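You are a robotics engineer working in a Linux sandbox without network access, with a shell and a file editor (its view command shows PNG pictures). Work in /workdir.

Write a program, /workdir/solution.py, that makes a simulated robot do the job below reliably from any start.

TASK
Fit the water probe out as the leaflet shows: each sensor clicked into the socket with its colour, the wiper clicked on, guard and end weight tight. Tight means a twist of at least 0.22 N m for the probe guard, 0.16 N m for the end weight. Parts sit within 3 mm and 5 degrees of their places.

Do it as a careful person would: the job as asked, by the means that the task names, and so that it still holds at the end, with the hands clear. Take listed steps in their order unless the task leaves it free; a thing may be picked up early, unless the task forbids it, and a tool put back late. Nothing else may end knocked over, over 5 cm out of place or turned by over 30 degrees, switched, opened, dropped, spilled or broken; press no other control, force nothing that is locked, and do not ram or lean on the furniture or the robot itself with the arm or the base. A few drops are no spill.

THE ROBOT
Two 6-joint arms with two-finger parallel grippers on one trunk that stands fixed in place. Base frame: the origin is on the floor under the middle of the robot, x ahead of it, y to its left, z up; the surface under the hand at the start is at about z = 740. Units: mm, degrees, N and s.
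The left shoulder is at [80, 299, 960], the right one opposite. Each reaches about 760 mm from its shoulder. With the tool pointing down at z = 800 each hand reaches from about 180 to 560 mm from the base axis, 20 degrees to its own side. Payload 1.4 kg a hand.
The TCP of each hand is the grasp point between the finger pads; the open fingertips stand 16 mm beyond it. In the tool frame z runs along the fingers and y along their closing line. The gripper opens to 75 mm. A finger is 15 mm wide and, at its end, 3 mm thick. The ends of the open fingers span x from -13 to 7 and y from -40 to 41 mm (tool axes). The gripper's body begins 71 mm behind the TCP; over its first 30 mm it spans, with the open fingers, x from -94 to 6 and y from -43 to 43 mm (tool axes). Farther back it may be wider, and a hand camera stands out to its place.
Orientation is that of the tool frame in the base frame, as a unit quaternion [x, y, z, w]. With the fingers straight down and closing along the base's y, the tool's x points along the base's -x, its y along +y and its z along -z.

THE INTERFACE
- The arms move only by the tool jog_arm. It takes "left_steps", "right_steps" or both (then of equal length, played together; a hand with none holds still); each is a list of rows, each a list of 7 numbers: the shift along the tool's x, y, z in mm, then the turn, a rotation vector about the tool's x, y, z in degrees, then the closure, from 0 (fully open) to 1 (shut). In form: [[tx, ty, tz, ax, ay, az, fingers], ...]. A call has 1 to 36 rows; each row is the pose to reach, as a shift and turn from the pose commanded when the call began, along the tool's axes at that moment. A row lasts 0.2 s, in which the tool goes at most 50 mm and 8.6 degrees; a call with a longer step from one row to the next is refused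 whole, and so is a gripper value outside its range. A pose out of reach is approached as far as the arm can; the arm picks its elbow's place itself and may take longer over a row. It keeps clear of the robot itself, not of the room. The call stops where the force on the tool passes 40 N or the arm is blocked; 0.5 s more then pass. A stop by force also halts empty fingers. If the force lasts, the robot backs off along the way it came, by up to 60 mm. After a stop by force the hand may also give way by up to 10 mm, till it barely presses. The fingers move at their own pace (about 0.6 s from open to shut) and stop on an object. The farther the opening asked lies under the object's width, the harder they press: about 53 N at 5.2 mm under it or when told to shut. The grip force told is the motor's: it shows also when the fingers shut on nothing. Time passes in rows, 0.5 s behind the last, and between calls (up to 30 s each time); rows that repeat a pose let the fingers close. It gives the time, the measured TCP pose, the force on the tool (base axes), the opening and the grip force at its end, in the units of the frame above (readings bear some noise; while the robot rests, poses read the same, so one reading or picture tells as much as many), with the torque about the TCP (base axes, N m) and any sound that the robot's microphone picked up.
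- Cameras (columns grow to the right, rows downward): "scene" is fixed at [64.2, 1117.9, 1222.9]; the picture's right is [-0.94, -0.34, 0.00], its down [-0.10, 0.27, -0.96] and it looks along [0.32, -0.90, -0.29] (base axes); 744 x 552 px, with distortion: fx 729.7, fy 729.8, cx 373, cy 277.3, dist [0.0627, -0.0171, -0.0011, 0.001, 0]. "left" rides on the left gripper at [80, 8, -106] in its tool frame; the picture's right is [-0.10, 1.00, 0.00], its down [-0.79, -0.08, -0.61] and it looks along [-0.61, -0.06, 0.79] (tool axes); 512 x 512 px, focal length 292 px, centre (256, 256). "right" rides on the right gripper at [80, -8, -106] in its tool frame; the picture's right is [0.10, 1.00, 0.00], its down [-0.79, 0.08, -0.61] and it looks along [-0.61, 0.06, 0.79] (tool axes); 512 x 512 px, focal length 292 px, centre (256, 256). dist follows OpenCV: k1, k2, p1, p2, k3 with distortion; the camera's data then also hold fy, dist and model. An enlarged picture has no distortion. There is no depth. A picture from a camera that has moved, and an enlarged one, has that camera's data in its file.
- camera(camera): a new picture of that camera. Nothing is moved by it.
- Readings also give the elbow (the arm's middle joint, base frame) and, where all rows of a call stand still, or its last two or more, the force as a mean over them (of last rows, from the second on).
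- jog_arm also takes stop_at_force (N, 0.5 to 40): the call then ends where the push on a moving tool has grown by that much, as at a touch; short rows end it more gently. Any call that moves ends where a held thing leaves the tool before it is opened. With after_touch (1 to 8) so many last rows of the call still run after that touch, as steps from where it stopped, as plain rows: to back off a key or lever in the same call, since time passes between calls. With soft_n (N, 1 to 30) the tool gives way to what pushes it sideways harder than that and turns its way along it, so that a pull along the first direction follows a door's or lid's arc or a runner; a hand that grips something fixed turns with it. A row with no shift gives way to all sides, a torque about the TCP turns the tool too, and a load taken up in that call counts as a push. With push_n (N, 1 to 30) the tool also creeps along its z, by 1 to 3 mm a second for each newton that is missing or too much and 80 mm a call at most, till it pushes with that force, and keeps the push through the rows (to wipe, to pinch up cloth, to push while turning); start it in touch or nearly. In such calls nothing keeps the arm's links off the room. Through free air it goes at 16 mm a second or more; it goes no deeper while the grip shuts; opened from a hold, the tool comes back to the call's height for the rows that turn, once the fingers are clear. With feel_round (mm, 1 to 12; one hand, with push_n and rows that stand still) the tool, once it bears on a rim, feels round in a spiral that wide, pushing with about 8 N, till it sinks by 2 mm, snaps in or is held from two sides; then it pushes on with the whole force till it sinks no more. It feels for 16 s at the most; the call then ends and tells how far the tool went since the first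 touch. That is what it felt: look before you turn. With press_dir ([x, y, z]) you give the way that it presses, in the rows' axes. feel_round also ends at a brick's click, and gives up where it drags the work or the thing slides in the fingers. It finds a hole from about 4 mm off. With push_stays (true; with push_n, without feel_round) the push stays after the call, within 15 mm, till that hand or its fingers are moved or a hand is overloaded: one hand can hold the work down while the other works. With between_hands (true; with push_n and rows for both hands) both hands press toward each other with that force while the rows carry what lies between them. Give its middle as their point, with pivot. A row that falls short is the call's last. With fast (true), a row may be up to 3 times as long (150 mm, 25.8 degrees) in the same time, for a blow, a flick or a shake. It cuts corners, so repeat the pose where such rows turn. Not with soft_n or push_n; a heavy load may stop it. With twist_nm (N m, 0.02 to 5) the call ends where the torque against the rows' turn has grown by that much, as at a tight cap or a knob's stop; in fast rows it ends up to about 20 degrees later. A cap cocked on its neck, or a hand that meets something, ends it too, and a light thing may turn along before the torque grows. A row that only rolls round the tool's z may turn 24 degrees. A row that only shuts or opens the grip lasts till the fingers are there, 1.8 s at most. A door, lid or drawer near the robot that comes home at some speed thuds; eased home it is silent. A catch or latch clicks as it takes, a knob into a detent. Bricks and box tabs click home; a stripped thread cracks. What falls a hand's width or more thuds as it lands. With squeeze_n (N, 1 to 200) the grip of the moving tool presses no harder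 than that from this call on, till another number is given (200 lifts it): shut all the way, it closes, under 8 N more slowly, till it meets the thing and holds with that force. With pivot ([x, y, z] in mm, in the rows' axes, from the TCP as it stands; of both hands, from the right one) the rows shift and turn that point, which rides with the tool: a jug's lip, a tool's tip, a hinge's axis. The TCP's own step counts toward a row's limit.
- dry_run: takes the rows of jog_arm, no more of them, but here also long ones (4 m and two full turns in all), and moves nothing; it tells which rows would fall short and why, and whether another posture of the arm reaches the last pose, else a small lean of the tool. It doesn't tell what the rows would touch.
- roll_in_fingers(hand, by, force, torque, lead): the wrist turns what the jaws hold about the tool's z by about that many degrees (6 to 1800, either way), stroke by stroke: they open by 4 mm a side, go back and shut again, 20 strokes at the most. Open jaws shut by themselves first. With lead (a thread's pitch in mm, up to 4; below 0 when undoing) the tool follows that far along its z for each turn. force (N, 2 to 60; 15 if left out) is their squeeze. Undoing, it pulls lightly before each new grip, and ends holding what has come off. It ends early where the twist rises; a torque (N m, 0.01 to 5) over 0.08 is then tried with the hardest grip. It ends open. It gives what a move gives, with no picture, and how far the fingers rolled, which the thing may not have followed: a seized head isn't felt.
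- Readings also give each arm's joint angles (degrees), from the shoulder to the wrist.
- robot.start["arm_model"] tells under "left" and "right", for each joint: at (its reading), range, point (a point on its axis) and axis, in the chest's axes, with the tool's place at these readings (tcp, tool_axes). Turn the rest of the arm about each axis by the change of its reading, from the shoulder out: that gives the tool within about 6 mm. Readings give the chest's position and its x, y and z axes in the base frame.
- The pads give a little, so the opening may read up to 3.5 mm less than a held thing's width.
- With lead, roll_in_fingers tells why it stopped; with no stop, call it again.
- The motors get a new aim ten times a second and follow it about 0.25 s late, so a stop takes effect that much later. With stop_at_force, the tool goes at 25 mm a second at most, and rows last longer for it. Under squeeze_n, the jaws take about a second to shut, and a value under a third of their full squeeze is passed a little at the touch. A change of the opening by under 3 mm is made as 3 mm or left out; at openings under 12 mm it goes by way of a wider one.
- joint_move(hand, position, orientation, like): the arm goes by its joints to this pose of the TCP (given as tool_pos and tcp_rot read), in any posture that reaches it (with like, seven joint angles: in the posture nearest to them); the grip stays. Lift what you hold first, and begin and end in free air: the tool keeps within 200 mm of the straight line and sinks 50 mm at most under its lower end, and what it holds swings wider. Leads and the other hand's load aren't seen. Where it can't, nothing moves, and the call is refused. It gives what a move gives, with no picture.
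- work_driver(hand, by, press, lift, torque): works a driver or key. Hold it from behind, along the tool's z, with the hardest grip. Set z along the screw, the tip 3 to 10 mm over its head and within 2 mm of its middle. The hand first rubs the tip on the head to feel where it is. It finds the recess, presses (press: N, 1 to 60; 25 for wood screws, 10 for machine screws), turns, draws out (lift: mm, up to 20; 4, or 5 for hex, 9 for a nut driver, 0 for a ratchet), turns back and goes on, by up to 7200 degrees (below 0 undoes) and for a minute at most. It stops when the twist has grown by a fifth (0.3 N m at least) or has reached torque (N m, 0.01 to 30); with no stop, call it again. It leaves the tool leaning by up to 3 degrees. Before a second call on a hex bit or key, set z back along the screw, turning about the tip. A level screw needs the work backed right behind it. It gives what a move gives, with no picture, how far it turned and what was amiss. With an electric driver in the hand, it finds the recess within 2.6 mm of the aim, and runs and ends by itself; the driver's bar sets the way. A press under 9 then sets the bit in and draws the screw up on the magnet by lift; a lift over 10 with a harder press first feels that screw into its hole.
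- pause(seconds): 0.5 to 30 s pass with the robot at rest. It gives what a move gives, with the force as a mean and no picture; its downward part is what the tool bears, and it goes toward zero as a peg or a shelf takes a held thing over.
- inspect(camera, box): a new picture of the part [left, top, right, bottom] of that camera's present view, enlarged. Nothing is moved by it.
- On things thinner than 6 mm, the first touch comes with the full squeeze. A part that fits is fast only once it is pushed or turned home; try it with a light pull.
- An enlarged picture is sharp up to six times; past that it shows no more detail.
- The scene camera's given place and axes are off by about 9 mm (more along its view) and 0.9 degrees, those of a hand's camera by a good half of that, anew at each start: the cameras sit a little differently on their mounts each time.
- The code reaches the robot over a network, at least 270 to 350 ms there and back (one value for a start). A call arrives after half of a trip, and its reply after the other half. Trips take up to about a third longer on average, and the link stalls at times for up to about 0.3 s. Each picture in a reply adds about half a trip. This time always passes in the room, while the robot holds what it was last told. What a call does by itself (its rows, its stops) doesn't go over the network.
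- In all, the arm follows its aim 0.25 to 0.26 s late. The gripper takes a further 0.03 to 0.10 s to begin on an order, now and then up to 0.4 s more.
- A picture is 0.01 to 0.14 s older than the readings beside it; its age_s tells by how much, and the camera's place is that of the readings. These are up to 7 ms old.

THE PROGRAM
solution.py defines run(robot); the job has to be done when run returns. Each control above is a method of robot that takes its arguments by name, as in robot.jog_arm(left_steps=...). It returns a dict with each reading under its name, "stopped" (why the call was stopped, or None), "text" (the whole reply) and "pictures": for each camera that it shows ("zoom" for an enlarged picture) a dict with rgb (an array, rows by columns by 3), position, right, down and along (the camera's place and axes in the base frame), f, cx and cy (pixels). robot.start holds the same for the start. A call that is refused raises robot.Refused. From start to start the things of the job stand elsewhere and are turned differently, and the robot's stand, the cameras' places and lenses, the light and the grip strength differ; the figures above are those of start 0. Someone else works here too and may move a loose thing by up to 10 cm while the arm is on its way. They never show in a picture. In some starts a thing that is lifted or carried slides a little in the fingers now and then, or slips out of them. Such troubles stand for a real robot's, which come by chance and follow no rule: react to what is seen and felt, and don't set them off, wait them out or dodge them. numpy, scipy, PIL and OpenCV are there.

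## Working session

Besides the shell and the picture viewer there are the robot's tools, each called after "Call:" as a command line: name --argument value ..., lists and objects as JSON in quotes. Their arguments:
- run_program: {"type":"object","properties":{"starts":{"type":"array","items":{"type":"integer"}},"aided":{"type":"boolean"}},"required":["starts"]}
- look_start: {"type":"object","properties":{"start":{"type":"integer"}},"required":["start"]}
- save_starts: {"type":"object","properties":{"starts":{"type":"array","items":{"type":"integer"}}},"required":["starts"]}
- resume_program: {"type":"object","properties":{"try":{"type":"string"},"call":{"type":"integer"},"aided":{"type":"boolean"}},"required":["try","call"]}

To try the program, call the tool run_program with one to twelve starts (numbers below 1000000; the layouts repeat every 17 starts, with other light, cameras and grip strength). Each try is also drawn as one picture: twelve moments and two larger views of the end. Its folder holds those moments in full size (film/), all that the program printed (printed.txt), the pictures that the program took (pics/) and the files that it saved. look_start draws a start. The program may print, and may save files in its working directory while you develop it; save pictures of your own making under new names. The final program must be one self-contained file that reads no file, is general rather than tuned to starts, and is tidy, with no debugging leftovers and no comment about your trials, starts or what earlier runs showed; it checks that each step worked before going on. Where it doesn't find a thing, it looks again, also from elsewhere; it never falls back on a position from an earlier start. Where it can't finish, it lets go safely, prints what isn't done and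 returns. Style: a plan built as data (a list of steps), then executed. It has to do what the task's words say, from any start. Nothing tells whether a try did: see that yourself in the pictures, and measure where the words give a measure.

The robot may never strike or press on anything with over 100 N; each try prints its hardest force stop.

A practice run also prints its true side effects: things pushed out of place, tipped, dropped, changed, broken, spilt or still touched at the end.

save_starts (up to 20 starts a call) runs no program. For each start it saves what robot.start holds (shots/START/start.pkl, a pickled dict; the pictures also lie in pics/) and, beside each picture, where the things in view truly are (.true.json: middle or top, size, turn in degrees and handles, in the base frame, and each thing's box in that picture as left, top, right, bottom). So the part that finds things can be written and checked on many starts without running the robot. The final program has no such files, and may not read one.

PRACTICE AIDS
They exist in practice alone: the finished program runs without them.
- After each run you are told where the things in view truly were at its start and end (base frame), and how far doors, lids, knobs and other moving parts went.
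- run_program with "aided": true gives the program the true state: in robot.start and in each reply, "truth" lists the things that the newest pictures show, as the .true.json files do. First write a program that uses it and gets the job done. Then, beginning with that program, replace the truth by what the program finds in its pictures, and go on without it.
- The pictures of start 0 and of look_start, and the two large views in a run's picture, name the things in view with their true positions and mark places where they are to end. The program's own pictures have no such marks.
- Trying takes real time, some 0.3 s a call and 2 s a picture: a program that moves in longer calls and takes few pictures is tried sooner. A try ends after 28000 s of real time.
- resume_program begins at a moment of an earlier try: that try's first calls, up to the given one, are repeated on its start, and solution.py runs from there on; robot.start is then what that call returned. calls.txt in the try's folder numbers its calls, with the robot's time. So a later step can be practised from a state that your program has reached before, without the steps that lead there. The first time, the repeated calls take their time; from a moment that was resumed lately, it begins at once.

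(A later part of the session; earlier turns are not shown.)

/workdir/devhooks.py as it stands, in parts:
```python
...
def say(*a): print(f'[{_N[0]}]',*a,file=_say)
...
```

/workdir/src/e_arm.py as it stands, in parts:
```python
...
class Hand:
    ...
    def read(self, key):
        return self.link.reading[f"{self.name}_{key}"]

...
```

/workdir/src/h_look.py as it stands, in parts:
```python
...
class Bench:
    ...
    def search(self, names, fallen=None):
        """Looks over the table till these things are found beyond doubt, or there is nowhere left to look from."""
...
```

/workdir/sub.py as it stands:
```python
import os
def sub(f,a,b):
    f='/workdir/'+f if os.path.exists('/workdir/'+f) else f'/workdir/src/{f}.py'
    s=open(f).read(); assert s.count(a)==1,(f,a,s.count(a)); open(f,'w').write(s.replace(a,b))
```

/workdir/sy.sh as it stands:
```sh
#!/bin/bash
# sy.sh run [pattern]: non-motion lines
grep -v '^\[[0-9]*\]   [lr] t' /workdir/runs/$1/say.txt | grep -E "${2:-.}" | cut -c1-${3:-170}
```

Call:
run_program --starts '[125,126,127,128,129,134,135,136,137,138,139,140]' --aided true

```text
start 125: the program ran to its end; ended at 1316 s after 749 calls; force stops 0; side effects: none; picture: runs/075_start125/film.png
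truly, at the start (base frame, mm): bumper ring middle [664.0, 9.0, 745.0], turned 36.0 degrees; green oxygen sensor middle [432.0, 258.0, 783.0], turned -77.0 degrees; blue acidity sensor middle [440.0, 223.0, 783.0], turned -77.0 degrees; yellow turbidity sensor middle [448.0, 188.0, 783.0], turned -77.0 degrees; red conductivity sensor middle [456.0, 153.0, 783.0], turned -77.0 degrees; wiper shaft middle [464.0, 117.0, 795.0], turned -77.0 degrees; wiper brush middle [474.0, 72.0, 780.0], turned -77.0 degrees; probe guard middle [489.0, -191.0, 769.0], turned -167.0 degrees; end weight middle [525.0, -362.0, 750.0], turned -115.0 degrees; sensor holder middle [453.0, 166.0, 765.0], turned -77.0 degrees
truly, at the end (base frame, mm): bumper ring middle [560.0, -41.0, 830.0], turned 11.0 degrees; green oxygen sensor middle [572.0, -52.0, 877.0], turned -115.0 degrees; blue acidity sensor middle [548.0, -29.0, 877.0], turned -121.0 degrees; yellow turbidity sensor middle [572.0, -29.0, 877.0], turned -147.0 degrees; red conductivity sensor middle [548.0, -52.0, 877.0], turned -82.0 degrees; wiper shaft middle [560.0, -40.0, 889.0], turned -106.0 degrees; wiper brush middle [560.0, -47.0, 931.0], turned -89.0 degrees; probe guard middle [560.0, -40.0, 902.0], turned -171.0 degrees; end weight middle [560.0, -40.0, 971.0], turned -75.0 degrees
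Trying again: the bumper ring is not where it was.
The probe is fitted out.

start 126: the program ran to its end; ended at 1004 s after 584 calls; force stops 0; side effects: none; picture: runs/075_start126/film.png
truly, at the start (base frame, mm): bumper ring middle [422.0, -287.0, 745.0], turned 90.0 degrees; green oxygen sensor middle [511.0, 294.0, 783.0], turned -108.0 degrees; blue acidity sensor middle [500.0, 260.0, 783.0], turned -108.0 degrees; yellow turbidity sensor middle [488.0, 225.0, 783.0], turned -108.0 degrees; red conductivity sensor middle [477.0, 191.0, 783.0], turned -108.0 degrees; wiper shaft middle [466.0, 157.0, 795.0], turned -108.0 degrees; wiper brush middle [451.0, 113.0, 780.0], turned -108.0 degrees; probe guard middle [592.0, -256.0, 769.0], turned 77.0 degrees; end weight middle [380.0, -189.0, 750.0], turned -82.0 degrees; silicone bung middle [470.0, 565.0, 753.0], turned -90.0 degrees; funnel lid middle [535.0, 505.0, 753.0], turned -90.0 degrees; sensor holder middle [481.0, 205.0, 765.0], turned -108.0 degrees; suction flask middle [505.0, 747.0, 795.0], turned -90.0 degrees
truly, at the end (base frame, mm): bumper ring middle [510.0, 10.0, 830.0], turned 118.0 degrees; green oxygen sensor middle [522.0, -2.0, 877.0], turned -142.0 degrees; blue acidity sensor middle [498.0, 21.0, 877.0], turned -148.0 degrees; yellow turbidity sensor middle [522.0, 21.0, 877.0], turned -175.0 degrees; red conductivity sensor middle [498.0, -2.0, 877.0], turned -114.0 degrees; wiper shaft middle [510.0, 10.0, 889.0], turned -90.0 degrees; wiper brush middle [510.0, 3.0, 931.0], turned -90.0 degrees; probe guard middle [510.0, 10.0, 902.0], turned -131.0 degrees; end weight middle [510.0, 10.0, 971.0], turned -59.0 degrees; silicone bung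 middle [470.0, 565.0, 753.0], turned -90.0 degrees
The probe is fitted out.

start 127: the program ran to its end; ended at 1085 s after 644 calls; force stops 0; side effects: none; picture: runs/075_start127/film.png
truly, at the start (base frame, mm): bumper ring middle [401.0, 19.0, 745.0], turned -25.0 degrees; green oxygen sensor middle [421.0, 316.0, 783.0], turned -94.0 degrees; blue acidity sensor middle [419.0, 280.0, 783.0], turned -94.0 degrees; yellow turbidity sensor middle [416.0, 244.0, 783.0], turned -94.0 degrees; red conductivity sensor middle [414.0, 208.0, 783.0], turned -94.0 degrees; wiper shaft middle [411.0, 172.0, 795.0], turned -94.0 degrees; wiper brush middle [408.0, 126.0, 780.0], turned -94.0 degrees; probe guard middle [360.0, -226.0, 769.0], turned 165.0 degrees; end weight middle [560.0, -245.0, 750.0], turned 71.0 degrees; sensor holder middle [415.0, 222.0, 765.0], turned -94.0 degrees; funnel lid middle [535.0, 505.0, 753.0], turned -90.0 degrees; silicone bung middle [470.0, 565.0, 753.0], turned -90.0 degrees; probe leaflet middle [704.0, 75.0, 873.0], turned -84.0 degrees
truly, at the end (base frame, mm): bumper ring middle [510.0, 10.0, 830.0], turned -40.0 degrees; green oxygen sensor middle [522.0, -2.0, 877.0], turned -136.0 degrees; blue acidity sensor middle [498.0, 21.0, 877.0], turned -94.0 degrees; yellow turbidity sensor middle [522.0, 21.0, 877.0], turned -153.0 degrees; red conductivity sensor middle [498.0, -2.0, 877.0], turned -97.0 degrees; wiper shaft middle [510.0, 10.0, 889.0], turned -75.0 degrees; wiper brush middle [510.0, 3.0, 931.0], turned -91.0 degrees; probe guard middle [510.0, 10.0, 902.0], turned -157.0 degrees; end weight middle [510.0, 10.0, 971.0], turned 101.0 degrees; silicone bung middle [470.0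, 565.0, 753.0], turned -90.0 degrees; sensor holder middle [415.0, 222.0, 765.0], turned -94.0 degrees
The probe is fitted out.

start 128: the program ran to its end; ended at 1028 s after 629 calls; force stops 0; side effects: none; picture: runs/075_start128/film.png
truly, at the start (base frame, mm): bumper ring middle [387.0, -39.0, 745.0], turned 122.0 degrees; green oxygen sensor middle [452.0, 284.0, 783.0], turned -129.0 degrees; blue acidity sensor middle [429.0, 256.0, 783.0], turned -129.0 degrees; yellow turbidity sensor middle [407.0, 228.0, 783.0], turned -129.0 degrees; red conductivity sensor middle [384.0, 200.0, 783.0], turned -129.0 degrees; wiper shaft middle [361.0, 172.0, 795.0], turned -129.0 degrees; wiper brush middle [332.0, 136.0, 780.0], turned -129.0 degrees; probe guard middle [550.0, -159.0, 769.0], turned -170.0 degrees; end weight middle [622.0, 64.0, 750.0], turned 3.0 degrees; sensor holder middle [393.0, 211.0, 765.0], turned -129.0 degrees
truly, at the end (base frame, mm): bumper ring middle [510.0, 110.0, 830.0], turned 138.0 degrees; green oxygen sensor middle [522.0, 98.0, 877.0], turned -152.0 degrees; blue acidity sensor middle [498.0, 121.0, 877.0], turned -169.0 degrees; yellow turbidity sensor middle [522.0, 121.0, 877.0], turned 167.0 degrees; red conductivity sensor middle [498.0, 98.0, 877.0], turned -119.0 degrees; wiper shaft middle [510.0, 110.0, 889.0], turned -103.0 degrees; wiper brush middle [510.0, 103.0, 931.0], turned -90.0 degrees; probe guard middle [510.0, 110.0, 902.0], turned -144.0 degrees; end weight middle [510.0, 110.0, 971.0], turned -6.0 degrees; sensor holder middle [393.0, 211.0, 765.0], turned -129.0 degrees
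The probe is fitted out.

start 129: the program ran to its end; ended at 1139 s after 661 calls; force stops 2, the hardest at 41 N; side effects: none; picture: runs/075_start129/film.png
truly, at the start (base frame, mm): bumper ring middle [528.0, 7.0, 745.0], turned 142.0 degrees; green oxygen sensor middle [302.0, 602.0, 783.0], turned -67.0 degrees; blue acidity sensor middle [316.0, 569.0, 783.0], turned -67.0 degrees; yellow turbidity sensor middle [330.0, 536.0, 783.0], turned -67.0 degrees; red conductivity sensor middle [344.0, 502.0, 783.0], turned -67.0 degrees; wiper shaft middle [357.0, 469.0, 795.0], turned -67.0 degrees; wiper brush middle [376.0, 426.0, 780.0], turned -67.0 degrees; probe guard middle [556.0, 227.0, 769.0], turned -156.0 degrees; end weight middle [512.0, 433.0, 750.0], turned -138.0 degrees; funnel lid middle [92.0, 665.0, 753.0], turned -45.0 degrees; sensor holder middle [338.0, 515.0, 765.0], turned -67.0 degrees; silicone bung middle [4.0, 661.0, 753.0], turned -45.0 degrees; filter funnel middle [11.0, 753.0, 779.0], turned -45.0 degrees
truly, at the end (base frame, mm): bumper ring middle [424.0, 297.0, 830.0], turned 170.0 degrees; green oxygen sensor middle [441.0, 297.0, 877.0], turned -122.0 degrees; blue acidity sensor middle [408.0, 297.0, 877.0], turned -122.0 degrees; yellow turbidity sensor middle [424.0, 314.0, 877.0], turned -134.0 degrees; red conductivity sensor middle [424.0, 280.0, 877.0], turned -77.0 degrees; wiper shaft middle [424.0, 297.0, 889.0], turned -140.0 degrees; wiper brush middle [429.0, 292.0, 931.0], turned -46.0 degrees; probe guard middle [424.0, 297.0, 902.0], turned -131.0 degrees; end weight middle [424.0, 297.0, 971.0], turned -158.0 degrees; sensor holder middle [338.0, 515.0, 765.0], turned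 -67.0 degrees; funnel lid middle [92.0, 665.0, 753.0], turned -45.0 degrees; silicone bung middle [4.0, 661.0, 753.0], turned -45.0 degrees
Trying again: the end weight is not on the probe.
The probe is fitted out.

start 134: the program ran to its end; ended at 1138 s after 670 calls; force stops 0; side effects: none; picture: runs/075_start134/film.png
truly, at the start (base frame, mm): bumper ring middle [580.0, -181.0, 745.0], turned -71.0 degrees; green oxygen sensor middle [436.0, 372.0, 783.0], turned -59.0 degrees; blue acidity sensor middle [455.0, 341.0, 783.0], turned -59.0 degrees; yellow turbidity sensor middle [474.0, 310.0, 783.0], turned -59.0 degrees; red conductivity sensor middle [493.0, 279.0, 783.0], turned -59.0 degrees; wiper shaft middle [511.0, 249.0, 795.0], turned -59.0 degrees; wiper brush middle [536.0, 209.0, 780.0], turned -59.0 degrees; probe guard middle [611.0, -53.0, 769.0], turned 21.0 degrees; end weight middle [371.0, -285.0, 750.0], turned -47.0 degrees; sensor holder middle [485.0, 291.0, 765.0], turned -59.0 degrees
truly, at the end (base frame, mm): bumper ring middle [560.0, 59.0, 830.0], turned -48.0 degrees; green oxygen sensor middle [572.0, 48.0, 877.0], turned -96.0 degrees; blue acidity sensor middle [548.0, 71.0, 877.0], turned -109.0 degrees; yellow turbidity sensor middle [572.0, 71.0, 877.0], turned -134.0 degrees; red conductivity sensor middle [548.0, 48.0, 877.0], turned -68.0 degrees; wiper shaft middle [560.0, 60.0, 889.0], turned -47.0 degrees; wiper brush middle [560.0, 53.0, 931.0], turned -90.0 degrees; probe guard middle [560.0, 60.0, 902.0], turned -107.0 degrees; end weight middle [560.0, 60.0, 971.0], turned -8.0 degrees
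The probe is fitted out.

start 135: the program ran to its end; ended at 1332 s after 717 calls; force stops 0; side effects: none; picture: runs/075_start135/film.png
truly, at the start (base frame, mm): bumper ring middle [603.0, -249.0, 745.0], turned 18.0 degrees; green oxygen sensor middle [437.0, 287.0, 783.0], turned -82.0 degrees; blue acidity sensor middle [442.0, 251.0, 783.0], turned -82.0 degrees; yellow turbidity sensor middle [447.0, 215.0, 783.0], turned -82.0 degrees; red conductivity sensor middle [451.0, 180.0, 783.0], turned -82.0 degrees; wiper shaft middle [456.0, 144.0, 795.0], turned -82.0 degrees; wiper brush middle [462.0, 98.0, 780.0], turned -82.0 degrees; probe guard middle [424.0, -241.0, 769.0], turned 57.0 degrees; end weight middle [527.0, -431.0, 750.0], turned -124.0 degrees; silicone bung middle [520.0, 515.0, 753.0], turned -90.0 degrees; sensor holder middle [450.0, 194.0, 765.0], turned -82.0 degrees; funnel lid middle [585.0, 455.0, 753.0], turned -90.0 degrees; filter funnel middle [590.0, 575.0, 779.0], turned -90.0 degrees; suction flask middle [555.0, 697.0, 795.0], turned -90.0 degrees
truly, at the end (base frame, mm): bumper ring middle [560.0, -41.0, 830.0], turned 45.0 degrees; green oxygen sensor middle [572.0, -52.0, 877.0], turned -114.0 degrees; blue acidity sensor middle [548.0, -29.0, 877.0], turned -121.0 degrees; yellow turbidity sensor middle [572.0, -29.0, 877.0], turned -142.0 degrees; red conductivity sensor middle [548.0, -52.0, 877.0], turned -90.0 degrees; wiper shaft middle [560.0, -40.0, 889.0], turned -133.0 degrees; wiper brush middle [560.0, -47.0, 931.0], turned -88.0 degrees; probe guard middle [560.0, -40.0, 902.0], turned -99.0 degrees; end weight middle [560.0, -40.0, 971.0], turned -87.0 degrees
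Trying again: the probe guard has slid in the fingers.
Trying again: the probe guard slipped out of the fingers.
The probe is fitted out.

start 136: the program ran to its end; ended at 1056 s after 590 calls; force stops 0; side effects: none; picture: runs/075_start136/film.png
truly, at the start (base frame, mm): bumper ring middle [564.0, 150.0, 745.0], turned 98.0 degrees; green oxygen sensor middle [425.0, 318.0, 783.0], turned -117.0 degrees; blue acidity sensor middle [409.0, 286.0, 783.0], turned -117.0 degrees; yellow turbidity sensor middle [392.0, 254.0, 783.0], turned -117.0 degrees; red conductivity sensor middle [376.0, 222.0, 783.0], turned -117.0 degrees; wiper shaft middle [360.0, 190.0, 795.0], turned -117.0 degrees; wiper brush middle [338.0, 148.0, 780.0], turned -117.0 degrees; probe guard middle [498.0, -343.0, 769.0], turned -101.0 degrees; end weight middle [432.0, -19.0, 750.0], turned 49.0 degrees; sensor holder middle [382.0, 234.0, 765.0], turned -117.0 degrees; funnel lid middle [535.0, 505.0, 753.0], turned -90.0 degrees; silicone bung middle [470.0, 565.0, 753.0], turned -90.0 degrees
truly, at the end (base frame, mm): bumper ring middle [510.0, 10.0, 830.0], turned 80.0 degrees; green oxygen sensor middle [522.0, -2.0, 877.0], turned -157.0 degrees; blue acidity sensor middle [498.0, 22.0, 877.0], turned 172.0 degrees; yellow turbidity sensor middle [522.0, 22.0, 877.0], turned -152.0 degrees; red conductivity sensor middle [498.0, -2.0, 877.0], turned -115.0 degrees; wiper shaft middle [510.0, 10.0, 889.0], turned -166.0 degrees; wiper brush middle [510.0, 3.0, 931.0], turned -91.0 degrees; probe guard middle [510.0, 10.0, 902.0], turned 167.0 degrees; end weight middle [510.0, 10.0, 971.0], turned 49.0 degrees; sensor holder middle [382.0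, 234.0, 765.0], turned -117.0 degrees; silicone bung middle [470.0, 565.0, 753.0], turned -90.0 degrees
The probe is fitted out.

start 137: the program ran to its end; ended at 1134 s after 662 calls; force stops 0; side effects: none; picture: runs/075_start137/film.png
truly, at the start (base frame, mm): bumper ring middle [406.0, -75.0, 745.0], turned -94.0 degrees; green oxygen sensor middle [581.0, 258.0, 783.0], turned -111.0 degrees; blue acidity sensor middle [568.0, 225.0, 783.0], turned -111.0 degrees; yellow turbidity sensor middle [555.0, 191.0, 783.0], turned -111.0 degrees; red conductivity sensor middle [542.0, 158.0, 783.0], turned -111.0 degrees; wiper shaft middle [529.0, 124.0, 795.0], turned -111.0 degrees; wiper brush middle [512.0, 81.0, 780.0], turned -111.0 degrees; probe guard middle [328.0, -255.0, 769.0], turned 126.0 degrees; end weight middle [666.0, -392.0, 750.0], turned -179.0 degrees; silicone bung middle [470.0, 465.0, 753.0], turned -90.0 degrees; filter funnel middle [540.0, 525.0, 779.0], turned -90.0 degrees; funnel lid middle [535.0, 405.0, 753.0], turned -90.0 degrees; suction flask middle [505.0, 647.0, 795.0], turned -90.0 degrees
truly, at the end (base frame, mm): bumper ring middle [510.0, -90.0, 830.0], turned -110.0 degrees; green oxygen sensor middle [522.0, -102.0, 877.0], turned -143.0 degrees; blue acidity sensor middle [498.0, -79.0, 877.0], turned -149.0 degrees; yellow turbidity sensor middle [522.0, -79.0, 877.0], turned -173.0 degrees; red conductivity sensor middle [498.0, -102.0, 877.0], turned -105.0 degrees; wiper shaft middle [510.0, -90.0, 889.0], turned -162.0 degrees; wiper brush middle [510.0, -97.0, 931.0], turned -90.0 degrees; probe guard middle [510.0, -90.0, 902.0], turned -137.0 degrees; end weight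 middle [510.0, -90.0, 971.0], turned -144.0 degrees; silicone bung middle [470.0, 465.0, 753.0], turned -90.0 degrees
The probe is fitted out.

start 138: the program ran to its end; ended at 983 s after 566 calls; force stops 0; side effects: none; picture: runs/075_start138/film.png
truly, at the start (base frame, mm): bumper ring middle [405.0, -367.0, 745.0], turned 98.0 degrees; green oxygen sensor middle [593.0, 307.0, 783.0], turned -117.0 degrees; blue acidity sensor middle [577.0, 274.0, 783.0], turned -117.0 degrees; yellow turbidity sensor middle [561.0, 242.0, 783.0], turned -117.0 degrees; red conductivity sensor middle [545.0, 210.0, 783.0], turned -117.0 degrees; wiper shaft middle [529.0, 178.0, 795.0], turned -117.0 degrees; wiper brush middle [508.0, 136.0, 780.0], turned -117.0 degrees; probe guard middle [535.0, -234.0, 769.0], turned -64.0 degrees; end weight middle [439.0, -75.0, 750.0], turned -114.0 degrees; silicone bung middle [520.0, 565.0, 753.0], turned -90.0 degrees; funnel lid middle [585.0, 505.0, 753.0], turned -90.0 degrees; filter funnel middle [590.0, 625.0, 779.0], turned -90.0 degrees
truly, at the end (base frame, mm): bumper ring middle [560.0, 10.0, 830.0], turned 159.0 degrees; green oxygen sensor middle [572.0, -2.0, 877.0], turned -145.0 degrees; blue acidity sensor middle [548.0, 21.0, 877.0], turned -155.0 degrees; yellow turbidity sensor middle [572.0, 21.0, 877.0], turned 178.0 degrees; red conductivity sensor middle [548.0, -2.0, 877.0], turned -124.0 degrees; wiper shaft middle [560.0, 10.0, 889.0], turned -134.0 degrees; wiper brush middle [560.0, 3.0, 931.0], turned -90.0 degrees; probe guard middle [560.0, 10.0, 902.0], turned -168.0 degrees; end weight middle [560.0, 10.0, 971.0], turned -99.0 degrees
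The probe is fitted out.

start 139: the program ran to its end; ended at 1118 s after 646 calls; force stops 0; side effects: none; picture: runs/075_start139/film.png
truly, at the start (base frame, mm): bumper ring middle [357.0, -27.0, 745.0], turned -64.0 degrees; green oxygen sensor middle [531.0, 250.0, 783.0], turned -112.0 degrees; blue acidity sensor middle [517.0, 217.0, 783.0], turned -112.0 degrees; yellow turbidity sensor middle [504.0, 184.0, 783.0], turned -112.0 degrees; red conductivity sensor middle [490.0, 150.0, 783.0], turned -112.0 degrees; wiper shaft middle [477.0, 117.0, 795.0], turned -112.0 degrees; wiper brush middle [460.0, 74.0, 780.0], turned -112.0 degrees; probe guard middle [627.0, -101.0, 769.0], turned 145.0 degrees; end weight middle [450.0, -197.0, 750.0], turned -59.0 degrees; silicone bung middle [470.0, 515.0, 753.0], turned -90.0 degrees; filter funnel middle [540.0, 575.0, 779.0], turned -90.0 degrees; funnel lid middle [535.0, 455.0, 753.0], turned -90.0 degrees; suction flask middle [505.0, 697.0, 795.0], turned -90.0 degrees; sensor holder middle [496.0, 163.0, 765.0], turned -112.0 degrees
truly, at the end (base frame, mm): bumper ring middle [510.0, -40.0, 830.0], turned -80.0 degrees; green oxygen sensor middle [522.0, -52.0, 877.0], turned -146.0 degrees; blue acidity sensor middle [498.0, -29.0, 877.0], turned -150.0 degrees; yellow turbidity sensor middle [522.0, -29.0, 877.0], turned -169.0 degrees; red conductivity sensor middle [498.0, -52.0, 877.0], turned -123.0 degrees; wiper shaft middle [510.0, -40.0, 889.0], turned -162.0 degrees; wiper brush middle [510.0, -47.0, 931.0], turned -91.0 degrees; probe guard middle [510.0, -40.0, 902.0], turned -103.0 degrees; end weight middle [510.0, -40.0, 971.0], turned -45.0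 degrees; silicone bung middle [470.0, 515.0, 753.0], turned -90.0 degrees
The probe is fitted out.

start 140: the program ran to its end; ended at 1125 s after 647 calls; force stops 0; side effects: none; picture: runs/075_start140/film.png
truly, at the start (base frame, mm): bumper ring middle [523.0, -282.0, 745.0], turned 63.0 degrees; green oxygen sensor middle [500.0, 262.0, 783.0], turned -103.0 degrees; blue acidity sensor middle [492.0, 227.0, 783.0], turned -103.0 degrees; yellow turbidity sensor middle [484.0, 192.0, 783.0], turned -103.0 degrees; red conductivity sensor middle [476.0, 157.0, 783.0], turned -103.0 degrees; wiper shaft middle [468.0, 122.0, 795.0], turned -103.0 degrees; wiper brush middle [457.0, 76.0, 780.0], turned -103.0 degrees; probe guard middle [540.0, -150.0, 769.0], turned 82.0 degrees; end weight middle [657.0, -3.0, 750.0], turned 26.0 degrees; silicone bung middle [520.0, 615.0, 753.0], turned -90.0 degrees; sensor holder middle [479.0, 170.0, 765.0], turned -103.0 degrees; funnel lid middle [585.0, 555.0, 753.0], turned -90.0 degrees
truly, at the end (base frame, mm): bumper ring middle [560.0, 60.0, 830.0], turned 101.0 degrees; green oxygen sensor middle [572.0, 48.0, 877.0], turned -123.0 degrees; blue acidity sensor middle [548.0, 71.0, 877.0], turned -139.0 degrees; yellow turbidity sensor middle [572.0, 71.0, 877.0], turned -163.0 degrees; red conductivity sensor middle [548.0, 48.0, 877.0], turned -102.0 degrees; wiper shaft middle [560.0, 60.0, 889.0], turned -75.0 degrees; wiper brush middle [560.0, 53.0, 931.0], turned -92.0 degrees; probe guard middle [560.0, 60.0, 902.0], turned -139.0 degrees; end weight middle [560.0, 60.0, 971.0], turned 31.0 degrees
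The probe is fitted out.
```

```bash
cd /workdir; grep -ho 'heard: [^|]*' runs/07[245]_*/say.txt | sort | uniq -c; python3 - <<'E'
import glob,re
for d in sorted(glob.glob('runs/07[45]_*')):
    s=open(d+'/say.txt').read(); out=[]
    for part in s.split('STEP ')[1:]:
        tw=re.findall(r'twist (-?[\d.]+)\n',part)
        if tw: out.append(part[:5]+':'+' '.join(tw[-4:])+f' ({len(tw)})')
    print(d[-3:],' | '.join(out))
E
./sy.sh 075_start129 '.' 170 | grep -B8 -A4 TROUBLE | grep -vE 'CHECKP|confirm|twist'; grep 'passed its' runs/075_start129/say.txt | cut -c1-160
```

```text
      1 heard: pop 
    200 heard: snap
     10 heard: snap 
      1 heard: thud 
115 probe:0.8 0.97 1.07 (3) | end w:0.36 0.75 0.95 1.05 (4)
118 probe:0.79 0.66 0.53 (3) | end w:0.54 0.35 0.24 0.64 (5)
119 probe:0.89 1.05 0.99 (3) | end w:0.64 0.79 0.74 (3)
120 probe:0.58 0.48 0.73 (3) | end w:0.49 0.45 0.51 (3)
121 probe:0.27 0.72 0.77 1.17 (4) | end w:0.57 0.65 0.52 (3)
122 probe:0.73 0.87 1.08 (3) | end w:0.6 0.87 0.76 (3)
123 probe:0.88 0.95 0.83 (3) | end w:0.85 0.91 0.76 (3)
124 probe:1.0 0.93 1.29 (3) | end w:0.6 0.64 0.57 (3)
130 probe:0.77 0.49 0.28 0.62 (4) | end w:0.61 0.88 0.82 (3)
131 probe:0.14 0.51 0.64 0.75 (4) | end w:0.64 0.91 0.86 (3)
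132 probe:0.52 0.75 0.56 (3) | end w:0.42 0.34 0.5 0.9 (4)
133 probe:0.58 0.74 0.63 (3) | end w:0.86 0.98 0.63 (3)
125 probe:0.58 0.98 1.15 (3) | end w:0.45 0.43 0.53 (3)
126 probe:0.43 0.62 0.61 (3) | end w:0.64 0.76 0.62 (3)
127 probe:0.68 0.71 0.64 (3) | end w:0.74 0.89 0.82 (3)
128 probe:0.79 0.83 0.67 (3) | end w:0.5 0.54 0.45 (3)
129 probe:0.84 1.11 1.18 (3) | end w:0.7 0.13 0.65 0.61 (4)
134 probe:0.51 0.83 0.89 (3) | end w:0.7 0.69 0.68 (3)
135 probe:0.46 0.82 0.74 (3) | end w:0.29 0.53 0.83 0.91 (4)
136 probe:0.42 0.85 0.72 (3) | end w:0.76 0.9 0.81 (3)
137 probe:0.51 0.96 1.3 (3) | end w:0.61 0.69 0.61 (3)
138 probe:0.18 0.47 0.65 0.93 (4) | end w:0.49 0.82 0.78 (3)
139 probe:0.61 0.72 0.76 (3) | end w:0.64 0.8 0.72 (3)
140 probe:1.23 0.97 1.16 (3) | end w:0.88 0.9 0.92 (3)
[627] reach 0 [ 0.31 -0.35  0.28]
[629] stroke 54.6 0 0.1 False ('T', 424, 297, 961, 2, 0)
[633] probe None 0.95 [-0.28 -0.69  0.21] [-0.12 -0.05 -0.01]
[633] gauge end weight 0.77 [-0.03  0.32  0.91] [-0.06  0.03  0.01] ('T', 424, 297, 961, 2, 0)
[634] reach 0 [-0.21  0.08  0.42]
[636] stroke 55.0 0 0.06 False ('T', 424, 297, 960, -108, 0)
[640] probe None 0.97 [-0.9  -0.9  -0.08] [-0.17  0.01 -0.01]
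[640] gauge end weight 0.59 [-0.17  0.03  0.37] [-0.03 -0.05 -0.  ] ('T', 424, 297, 960, -108, 0)
[640] TROUBLE the end weight is not on the probe ('T', 424, 297, 960, -108, 0)
[640] STEP end weight 108 1099.3
[642] probe None 0.92 [0.53 0.15 0.77] [-0.02 -0.09 -0.  ]
[642] gauge end weight 0.95 [0.11 0.09 0.45] [ 0.14 -0.1  -0.01] ('T', 424, 297, 960, -108, 0)
[246]   l t379.0 [393.74 305.21 906.39] n6 err [44.99  1.16 44.09] [  0.33 -13.7    0.41] F[-15.0, -0.8, 15.0] T[0.08, -0.62, 0.11] gap 10.9/51.2  heard: snap |
[470]   r t737.9 [420.13 299.2  858.18] n12 err [ 1.29 -4.8  -0.1 ] [-0.28  1.07 29.59] F[-5.8, -7.2, 3.4] T[0.04, -0.07, -0.05] gap 57.3/30.3 {'twist_nm': 0.3}
```

```bash
cd /workdir && python3 - <<'E'
import glob,re
for nm,low in (('probe guard','lowered 14'),('end weight','lowered 8')):
    out=[]
    for d in sorted(glob.glob('runs/07[245]_*')):
        s=open(d+'/say.txt').read()
        if 'STEP '+nm not in s: continue
        p=s[s.index('STEP '+nm):]
        if nm=='probe guard': p=p[:p.index('STEP end weight')]
        T=lambda l:[int(x) for x in re.search(r"\('T', (.*?)\)",l).group(1).split(', ')]
        L=p.split('\n')
        a=T([l for l in L if low+' ' in l][-1]); b=T([l for l in L if '] gauge '+nm in l][-1])
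        out.append(f'{d[-3:]}:{(b[3]-a[3]+180)%360-180}')
    print(nm,' '.join(out))
E
```

```text
probe guard 105:-3 106:-15 107:-3 108:-4 109:-14 110:-15 111:-15 112:-22 113:1 114:-3 116:-18 115:0 118:1 119:-2 120:-1 121:-2 122:-2 123:-16 124:-2 130:-15 131:1 132:-1 133:-1 125:-16 126:1 127:-3 128:-16 129:-2 134:-1 135:-14 136:-47 137:-3 138:-14 139:0 140:-3
end weight 105:0 106:0 107:-1 108:0 109:-1 110:-1 111:0 112:0 113:-2 114:0 116:0 115:-1 118:0 119:-1 120:0 121:0 122:0 123:-1 124:0 130:0 131:-1 132:0 133:0 125:0 126:-1 127:0 128:0 129:0 134:0 135:-17 136:0 137:0 138:-1 139:0 140:0
```

```bash
cd /workdir && python3 - <<'E'
from sub import sub
sub('l_main','''    except (Trouble, robot.Refused) as trouble:
        print(f"Stopped: {trouble}.")
    except Exception: say(traceback.format_exc()[-900:]); print("CRASH")  # DEV
''','''    except Exception as trouble:
        if not isinstance(trouble, Trouble): say(traceback.format_exc()[-900:]); print("CRASH")  # DEV
        print(f"Stopped: {trouble}.")
''')
E
cat final.py; python3 final.py && python3 lint.py; sed -n 1,32p solution.py; tail -50 solution.py; grep -nE '#' solution.py; grep -nE -i 'truth|say\(|note\(|dump|open\(|pickle|DEV|start[0-9 ]' solution.py
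```

```text
import glob,re
s=''.join(open(f).read() for f in sorted(glob.glob('/workdir/src/[a-l]_*.py')))
s=s.replace('    bench = begin(robot, *RESUME, Fitter) if RESUME else Fitter(robot)  # DEV\n','    bench = Fitter(robot)\n')
s=s.replace('''        if not RESUME:  # DEV
            bench.get_bearings()
            bench.search(LOOSE)
''','''        bench.get_bearings()
        bench.search(LOOSE)
''')
s=''.join(l for l in s.splitlines(True) if '# DEV' not in l)
s=re.sub(r'\n+(# -{20,})',r'\n\n\n\1',s)
s=re.sub(r'\n{4,}','\n\n\n',s).rstrip()+'\n'
open('/workdir/solution.py','w').write(s)
compile(s,'solution.py','exec'); print(len(s.splitlines()),'lines; longest',max(map(len,s.splitlines())))
2130 lines; longest 120
unused def run
"""Fits out the water probe as its leaflet shows: bumper ring, four sensors, wiper shaft, brush, guard and end weight.

Every thing is found and measured by fitting the outline of its shape to pictures from the hands' cameras. The fixed
probe serves as the landmark by which the soft arms learn how they truly stand. The plan is at the end of the file.
"""

import collections
import contextlib
import copy
import functools
import itertools

import cv2
import numpy as np
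from scipy.sparse.csgraph import dijkstra
from scipy.spatial import ConvexHull
from scipy.spatial.transform import Rotation


# ------------------------------------------------------------------ geometry
# A pose is a 4 x 4 matrix; lengths are in mm and angles in degrees.

EX, EY, UP = np.eye(3)


def vec(*values):
    return np.array(values, float)


def norm(v):
    return float(np.linalg.norm(v))

                self.get_free(afresh=True)
        for hand in self.hands:
            with contextlib.suppress(Trouble):
                self.drive(hand, lookout(hand, 50))


# ------------------------------------------------------------------ the job

ATTEMPTS = 6
Step = collections.namedtuple("Step", "part action")


def make_plan(probe):
    """The leaflet's steps, for the probe at this pose. Far sockets are filled before near ones."""
    sensors = sorted(SENSORS, key=lambda name: -norm((probe @ KINDS[name].seat)[:3, 3] - arm_base(1)))
    return [Step(RING, Fitter.slip_on),
            *(Step(sensor, Fitter.click_in) for sensor in sensors),
            Step(SHAFT, Fitter.click_in),
            Step(BRUSH, Fitter.click_in),
            Step(GUARD, Fitter.screw_on),
            Step(WEIGHT, Fitter.screw_on)]


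def carry_out(bench, step):
    """Does one step of the plan, taking it up again from where things stand if its checks fail."""
    for attempt in range(1, ATTEMPTS + 1):
        try:
            bench.get_free(afresh=attempt == 4)
            if step.part not in bench.things and all(hand.load != step.part for hand in bench.hands):
                bench.find_again(step.part)
            step.action(bench, step.part)
            return bench.tick_off(step.part)
        except Trouble as trouble:
            if attempt == ATTEMPTS:
                raise
            print(f"Trying again: {trouble}.")


def run(robot):
    bench = Fitter(robot)
    try:
        bench.get_bearings()
        bench.search(LOOSE)
        for step in make_plan(bench.things[PROBE].pose):
            carry_out(bench, step)
    except Exception as trouble:
        print(f"Stopped: {trouble}.")
    bench.stand_back()
    left = [name for name in PARTS if name not in bench.fitted]
    print(f"Not done: {', '.join(left)}." if left else "The probe is fitted out.")
20:# ------------------------------------------------------------------ geometry
21:# A pose is a 4 x 4 matrix; lengths are in mm and angles in degrees.
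121:# ------------------------------------------------------------------ shapes
122:# A shape holds the edges that a camera can see of a thing, blank points where it sees none, and the solids
123:# that hide or block.
124:# An edge's cue is the colour that its inner side has more of; without a cue any contrast counts.
308:# ------------------------------------------------------------------ the kit
309:# Every part has its origin at the foot of its axis, with z up as it is fitted.
422:# ------------------------------------------------------------------ fitting shapes to pictures
691:# ------------------------------------------------------------------ arms
951:# ------------------------------------------------------------------ moving among the things
1056:# ------------------------------------------------------------------ the things and how they are handled
1174:# ------------------------------------------------------------------ finding the things
1425:# ------------------------------------------------------------------ choosing hands and grips
1548:# ------------------------------------------------------------------ picking up and putting down
1731:# ------------------------------------------------------------------ fitting the parts
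2087:# ------------------------------------------------------------------ the job
877:        """The start picture's camera, put where the camera is now or would be at this tool pose."""
2031:        hand.closure, start = 0, shifted(sweep.tool, part.rest * UP)
2041:            start = shifted(sweep.tool, axis - self.seat_of(name)[:3, 3] + height * UP)
```

```bash
cd /workdir && cp solution.py final_v1.py
```

```text
(no output)
```

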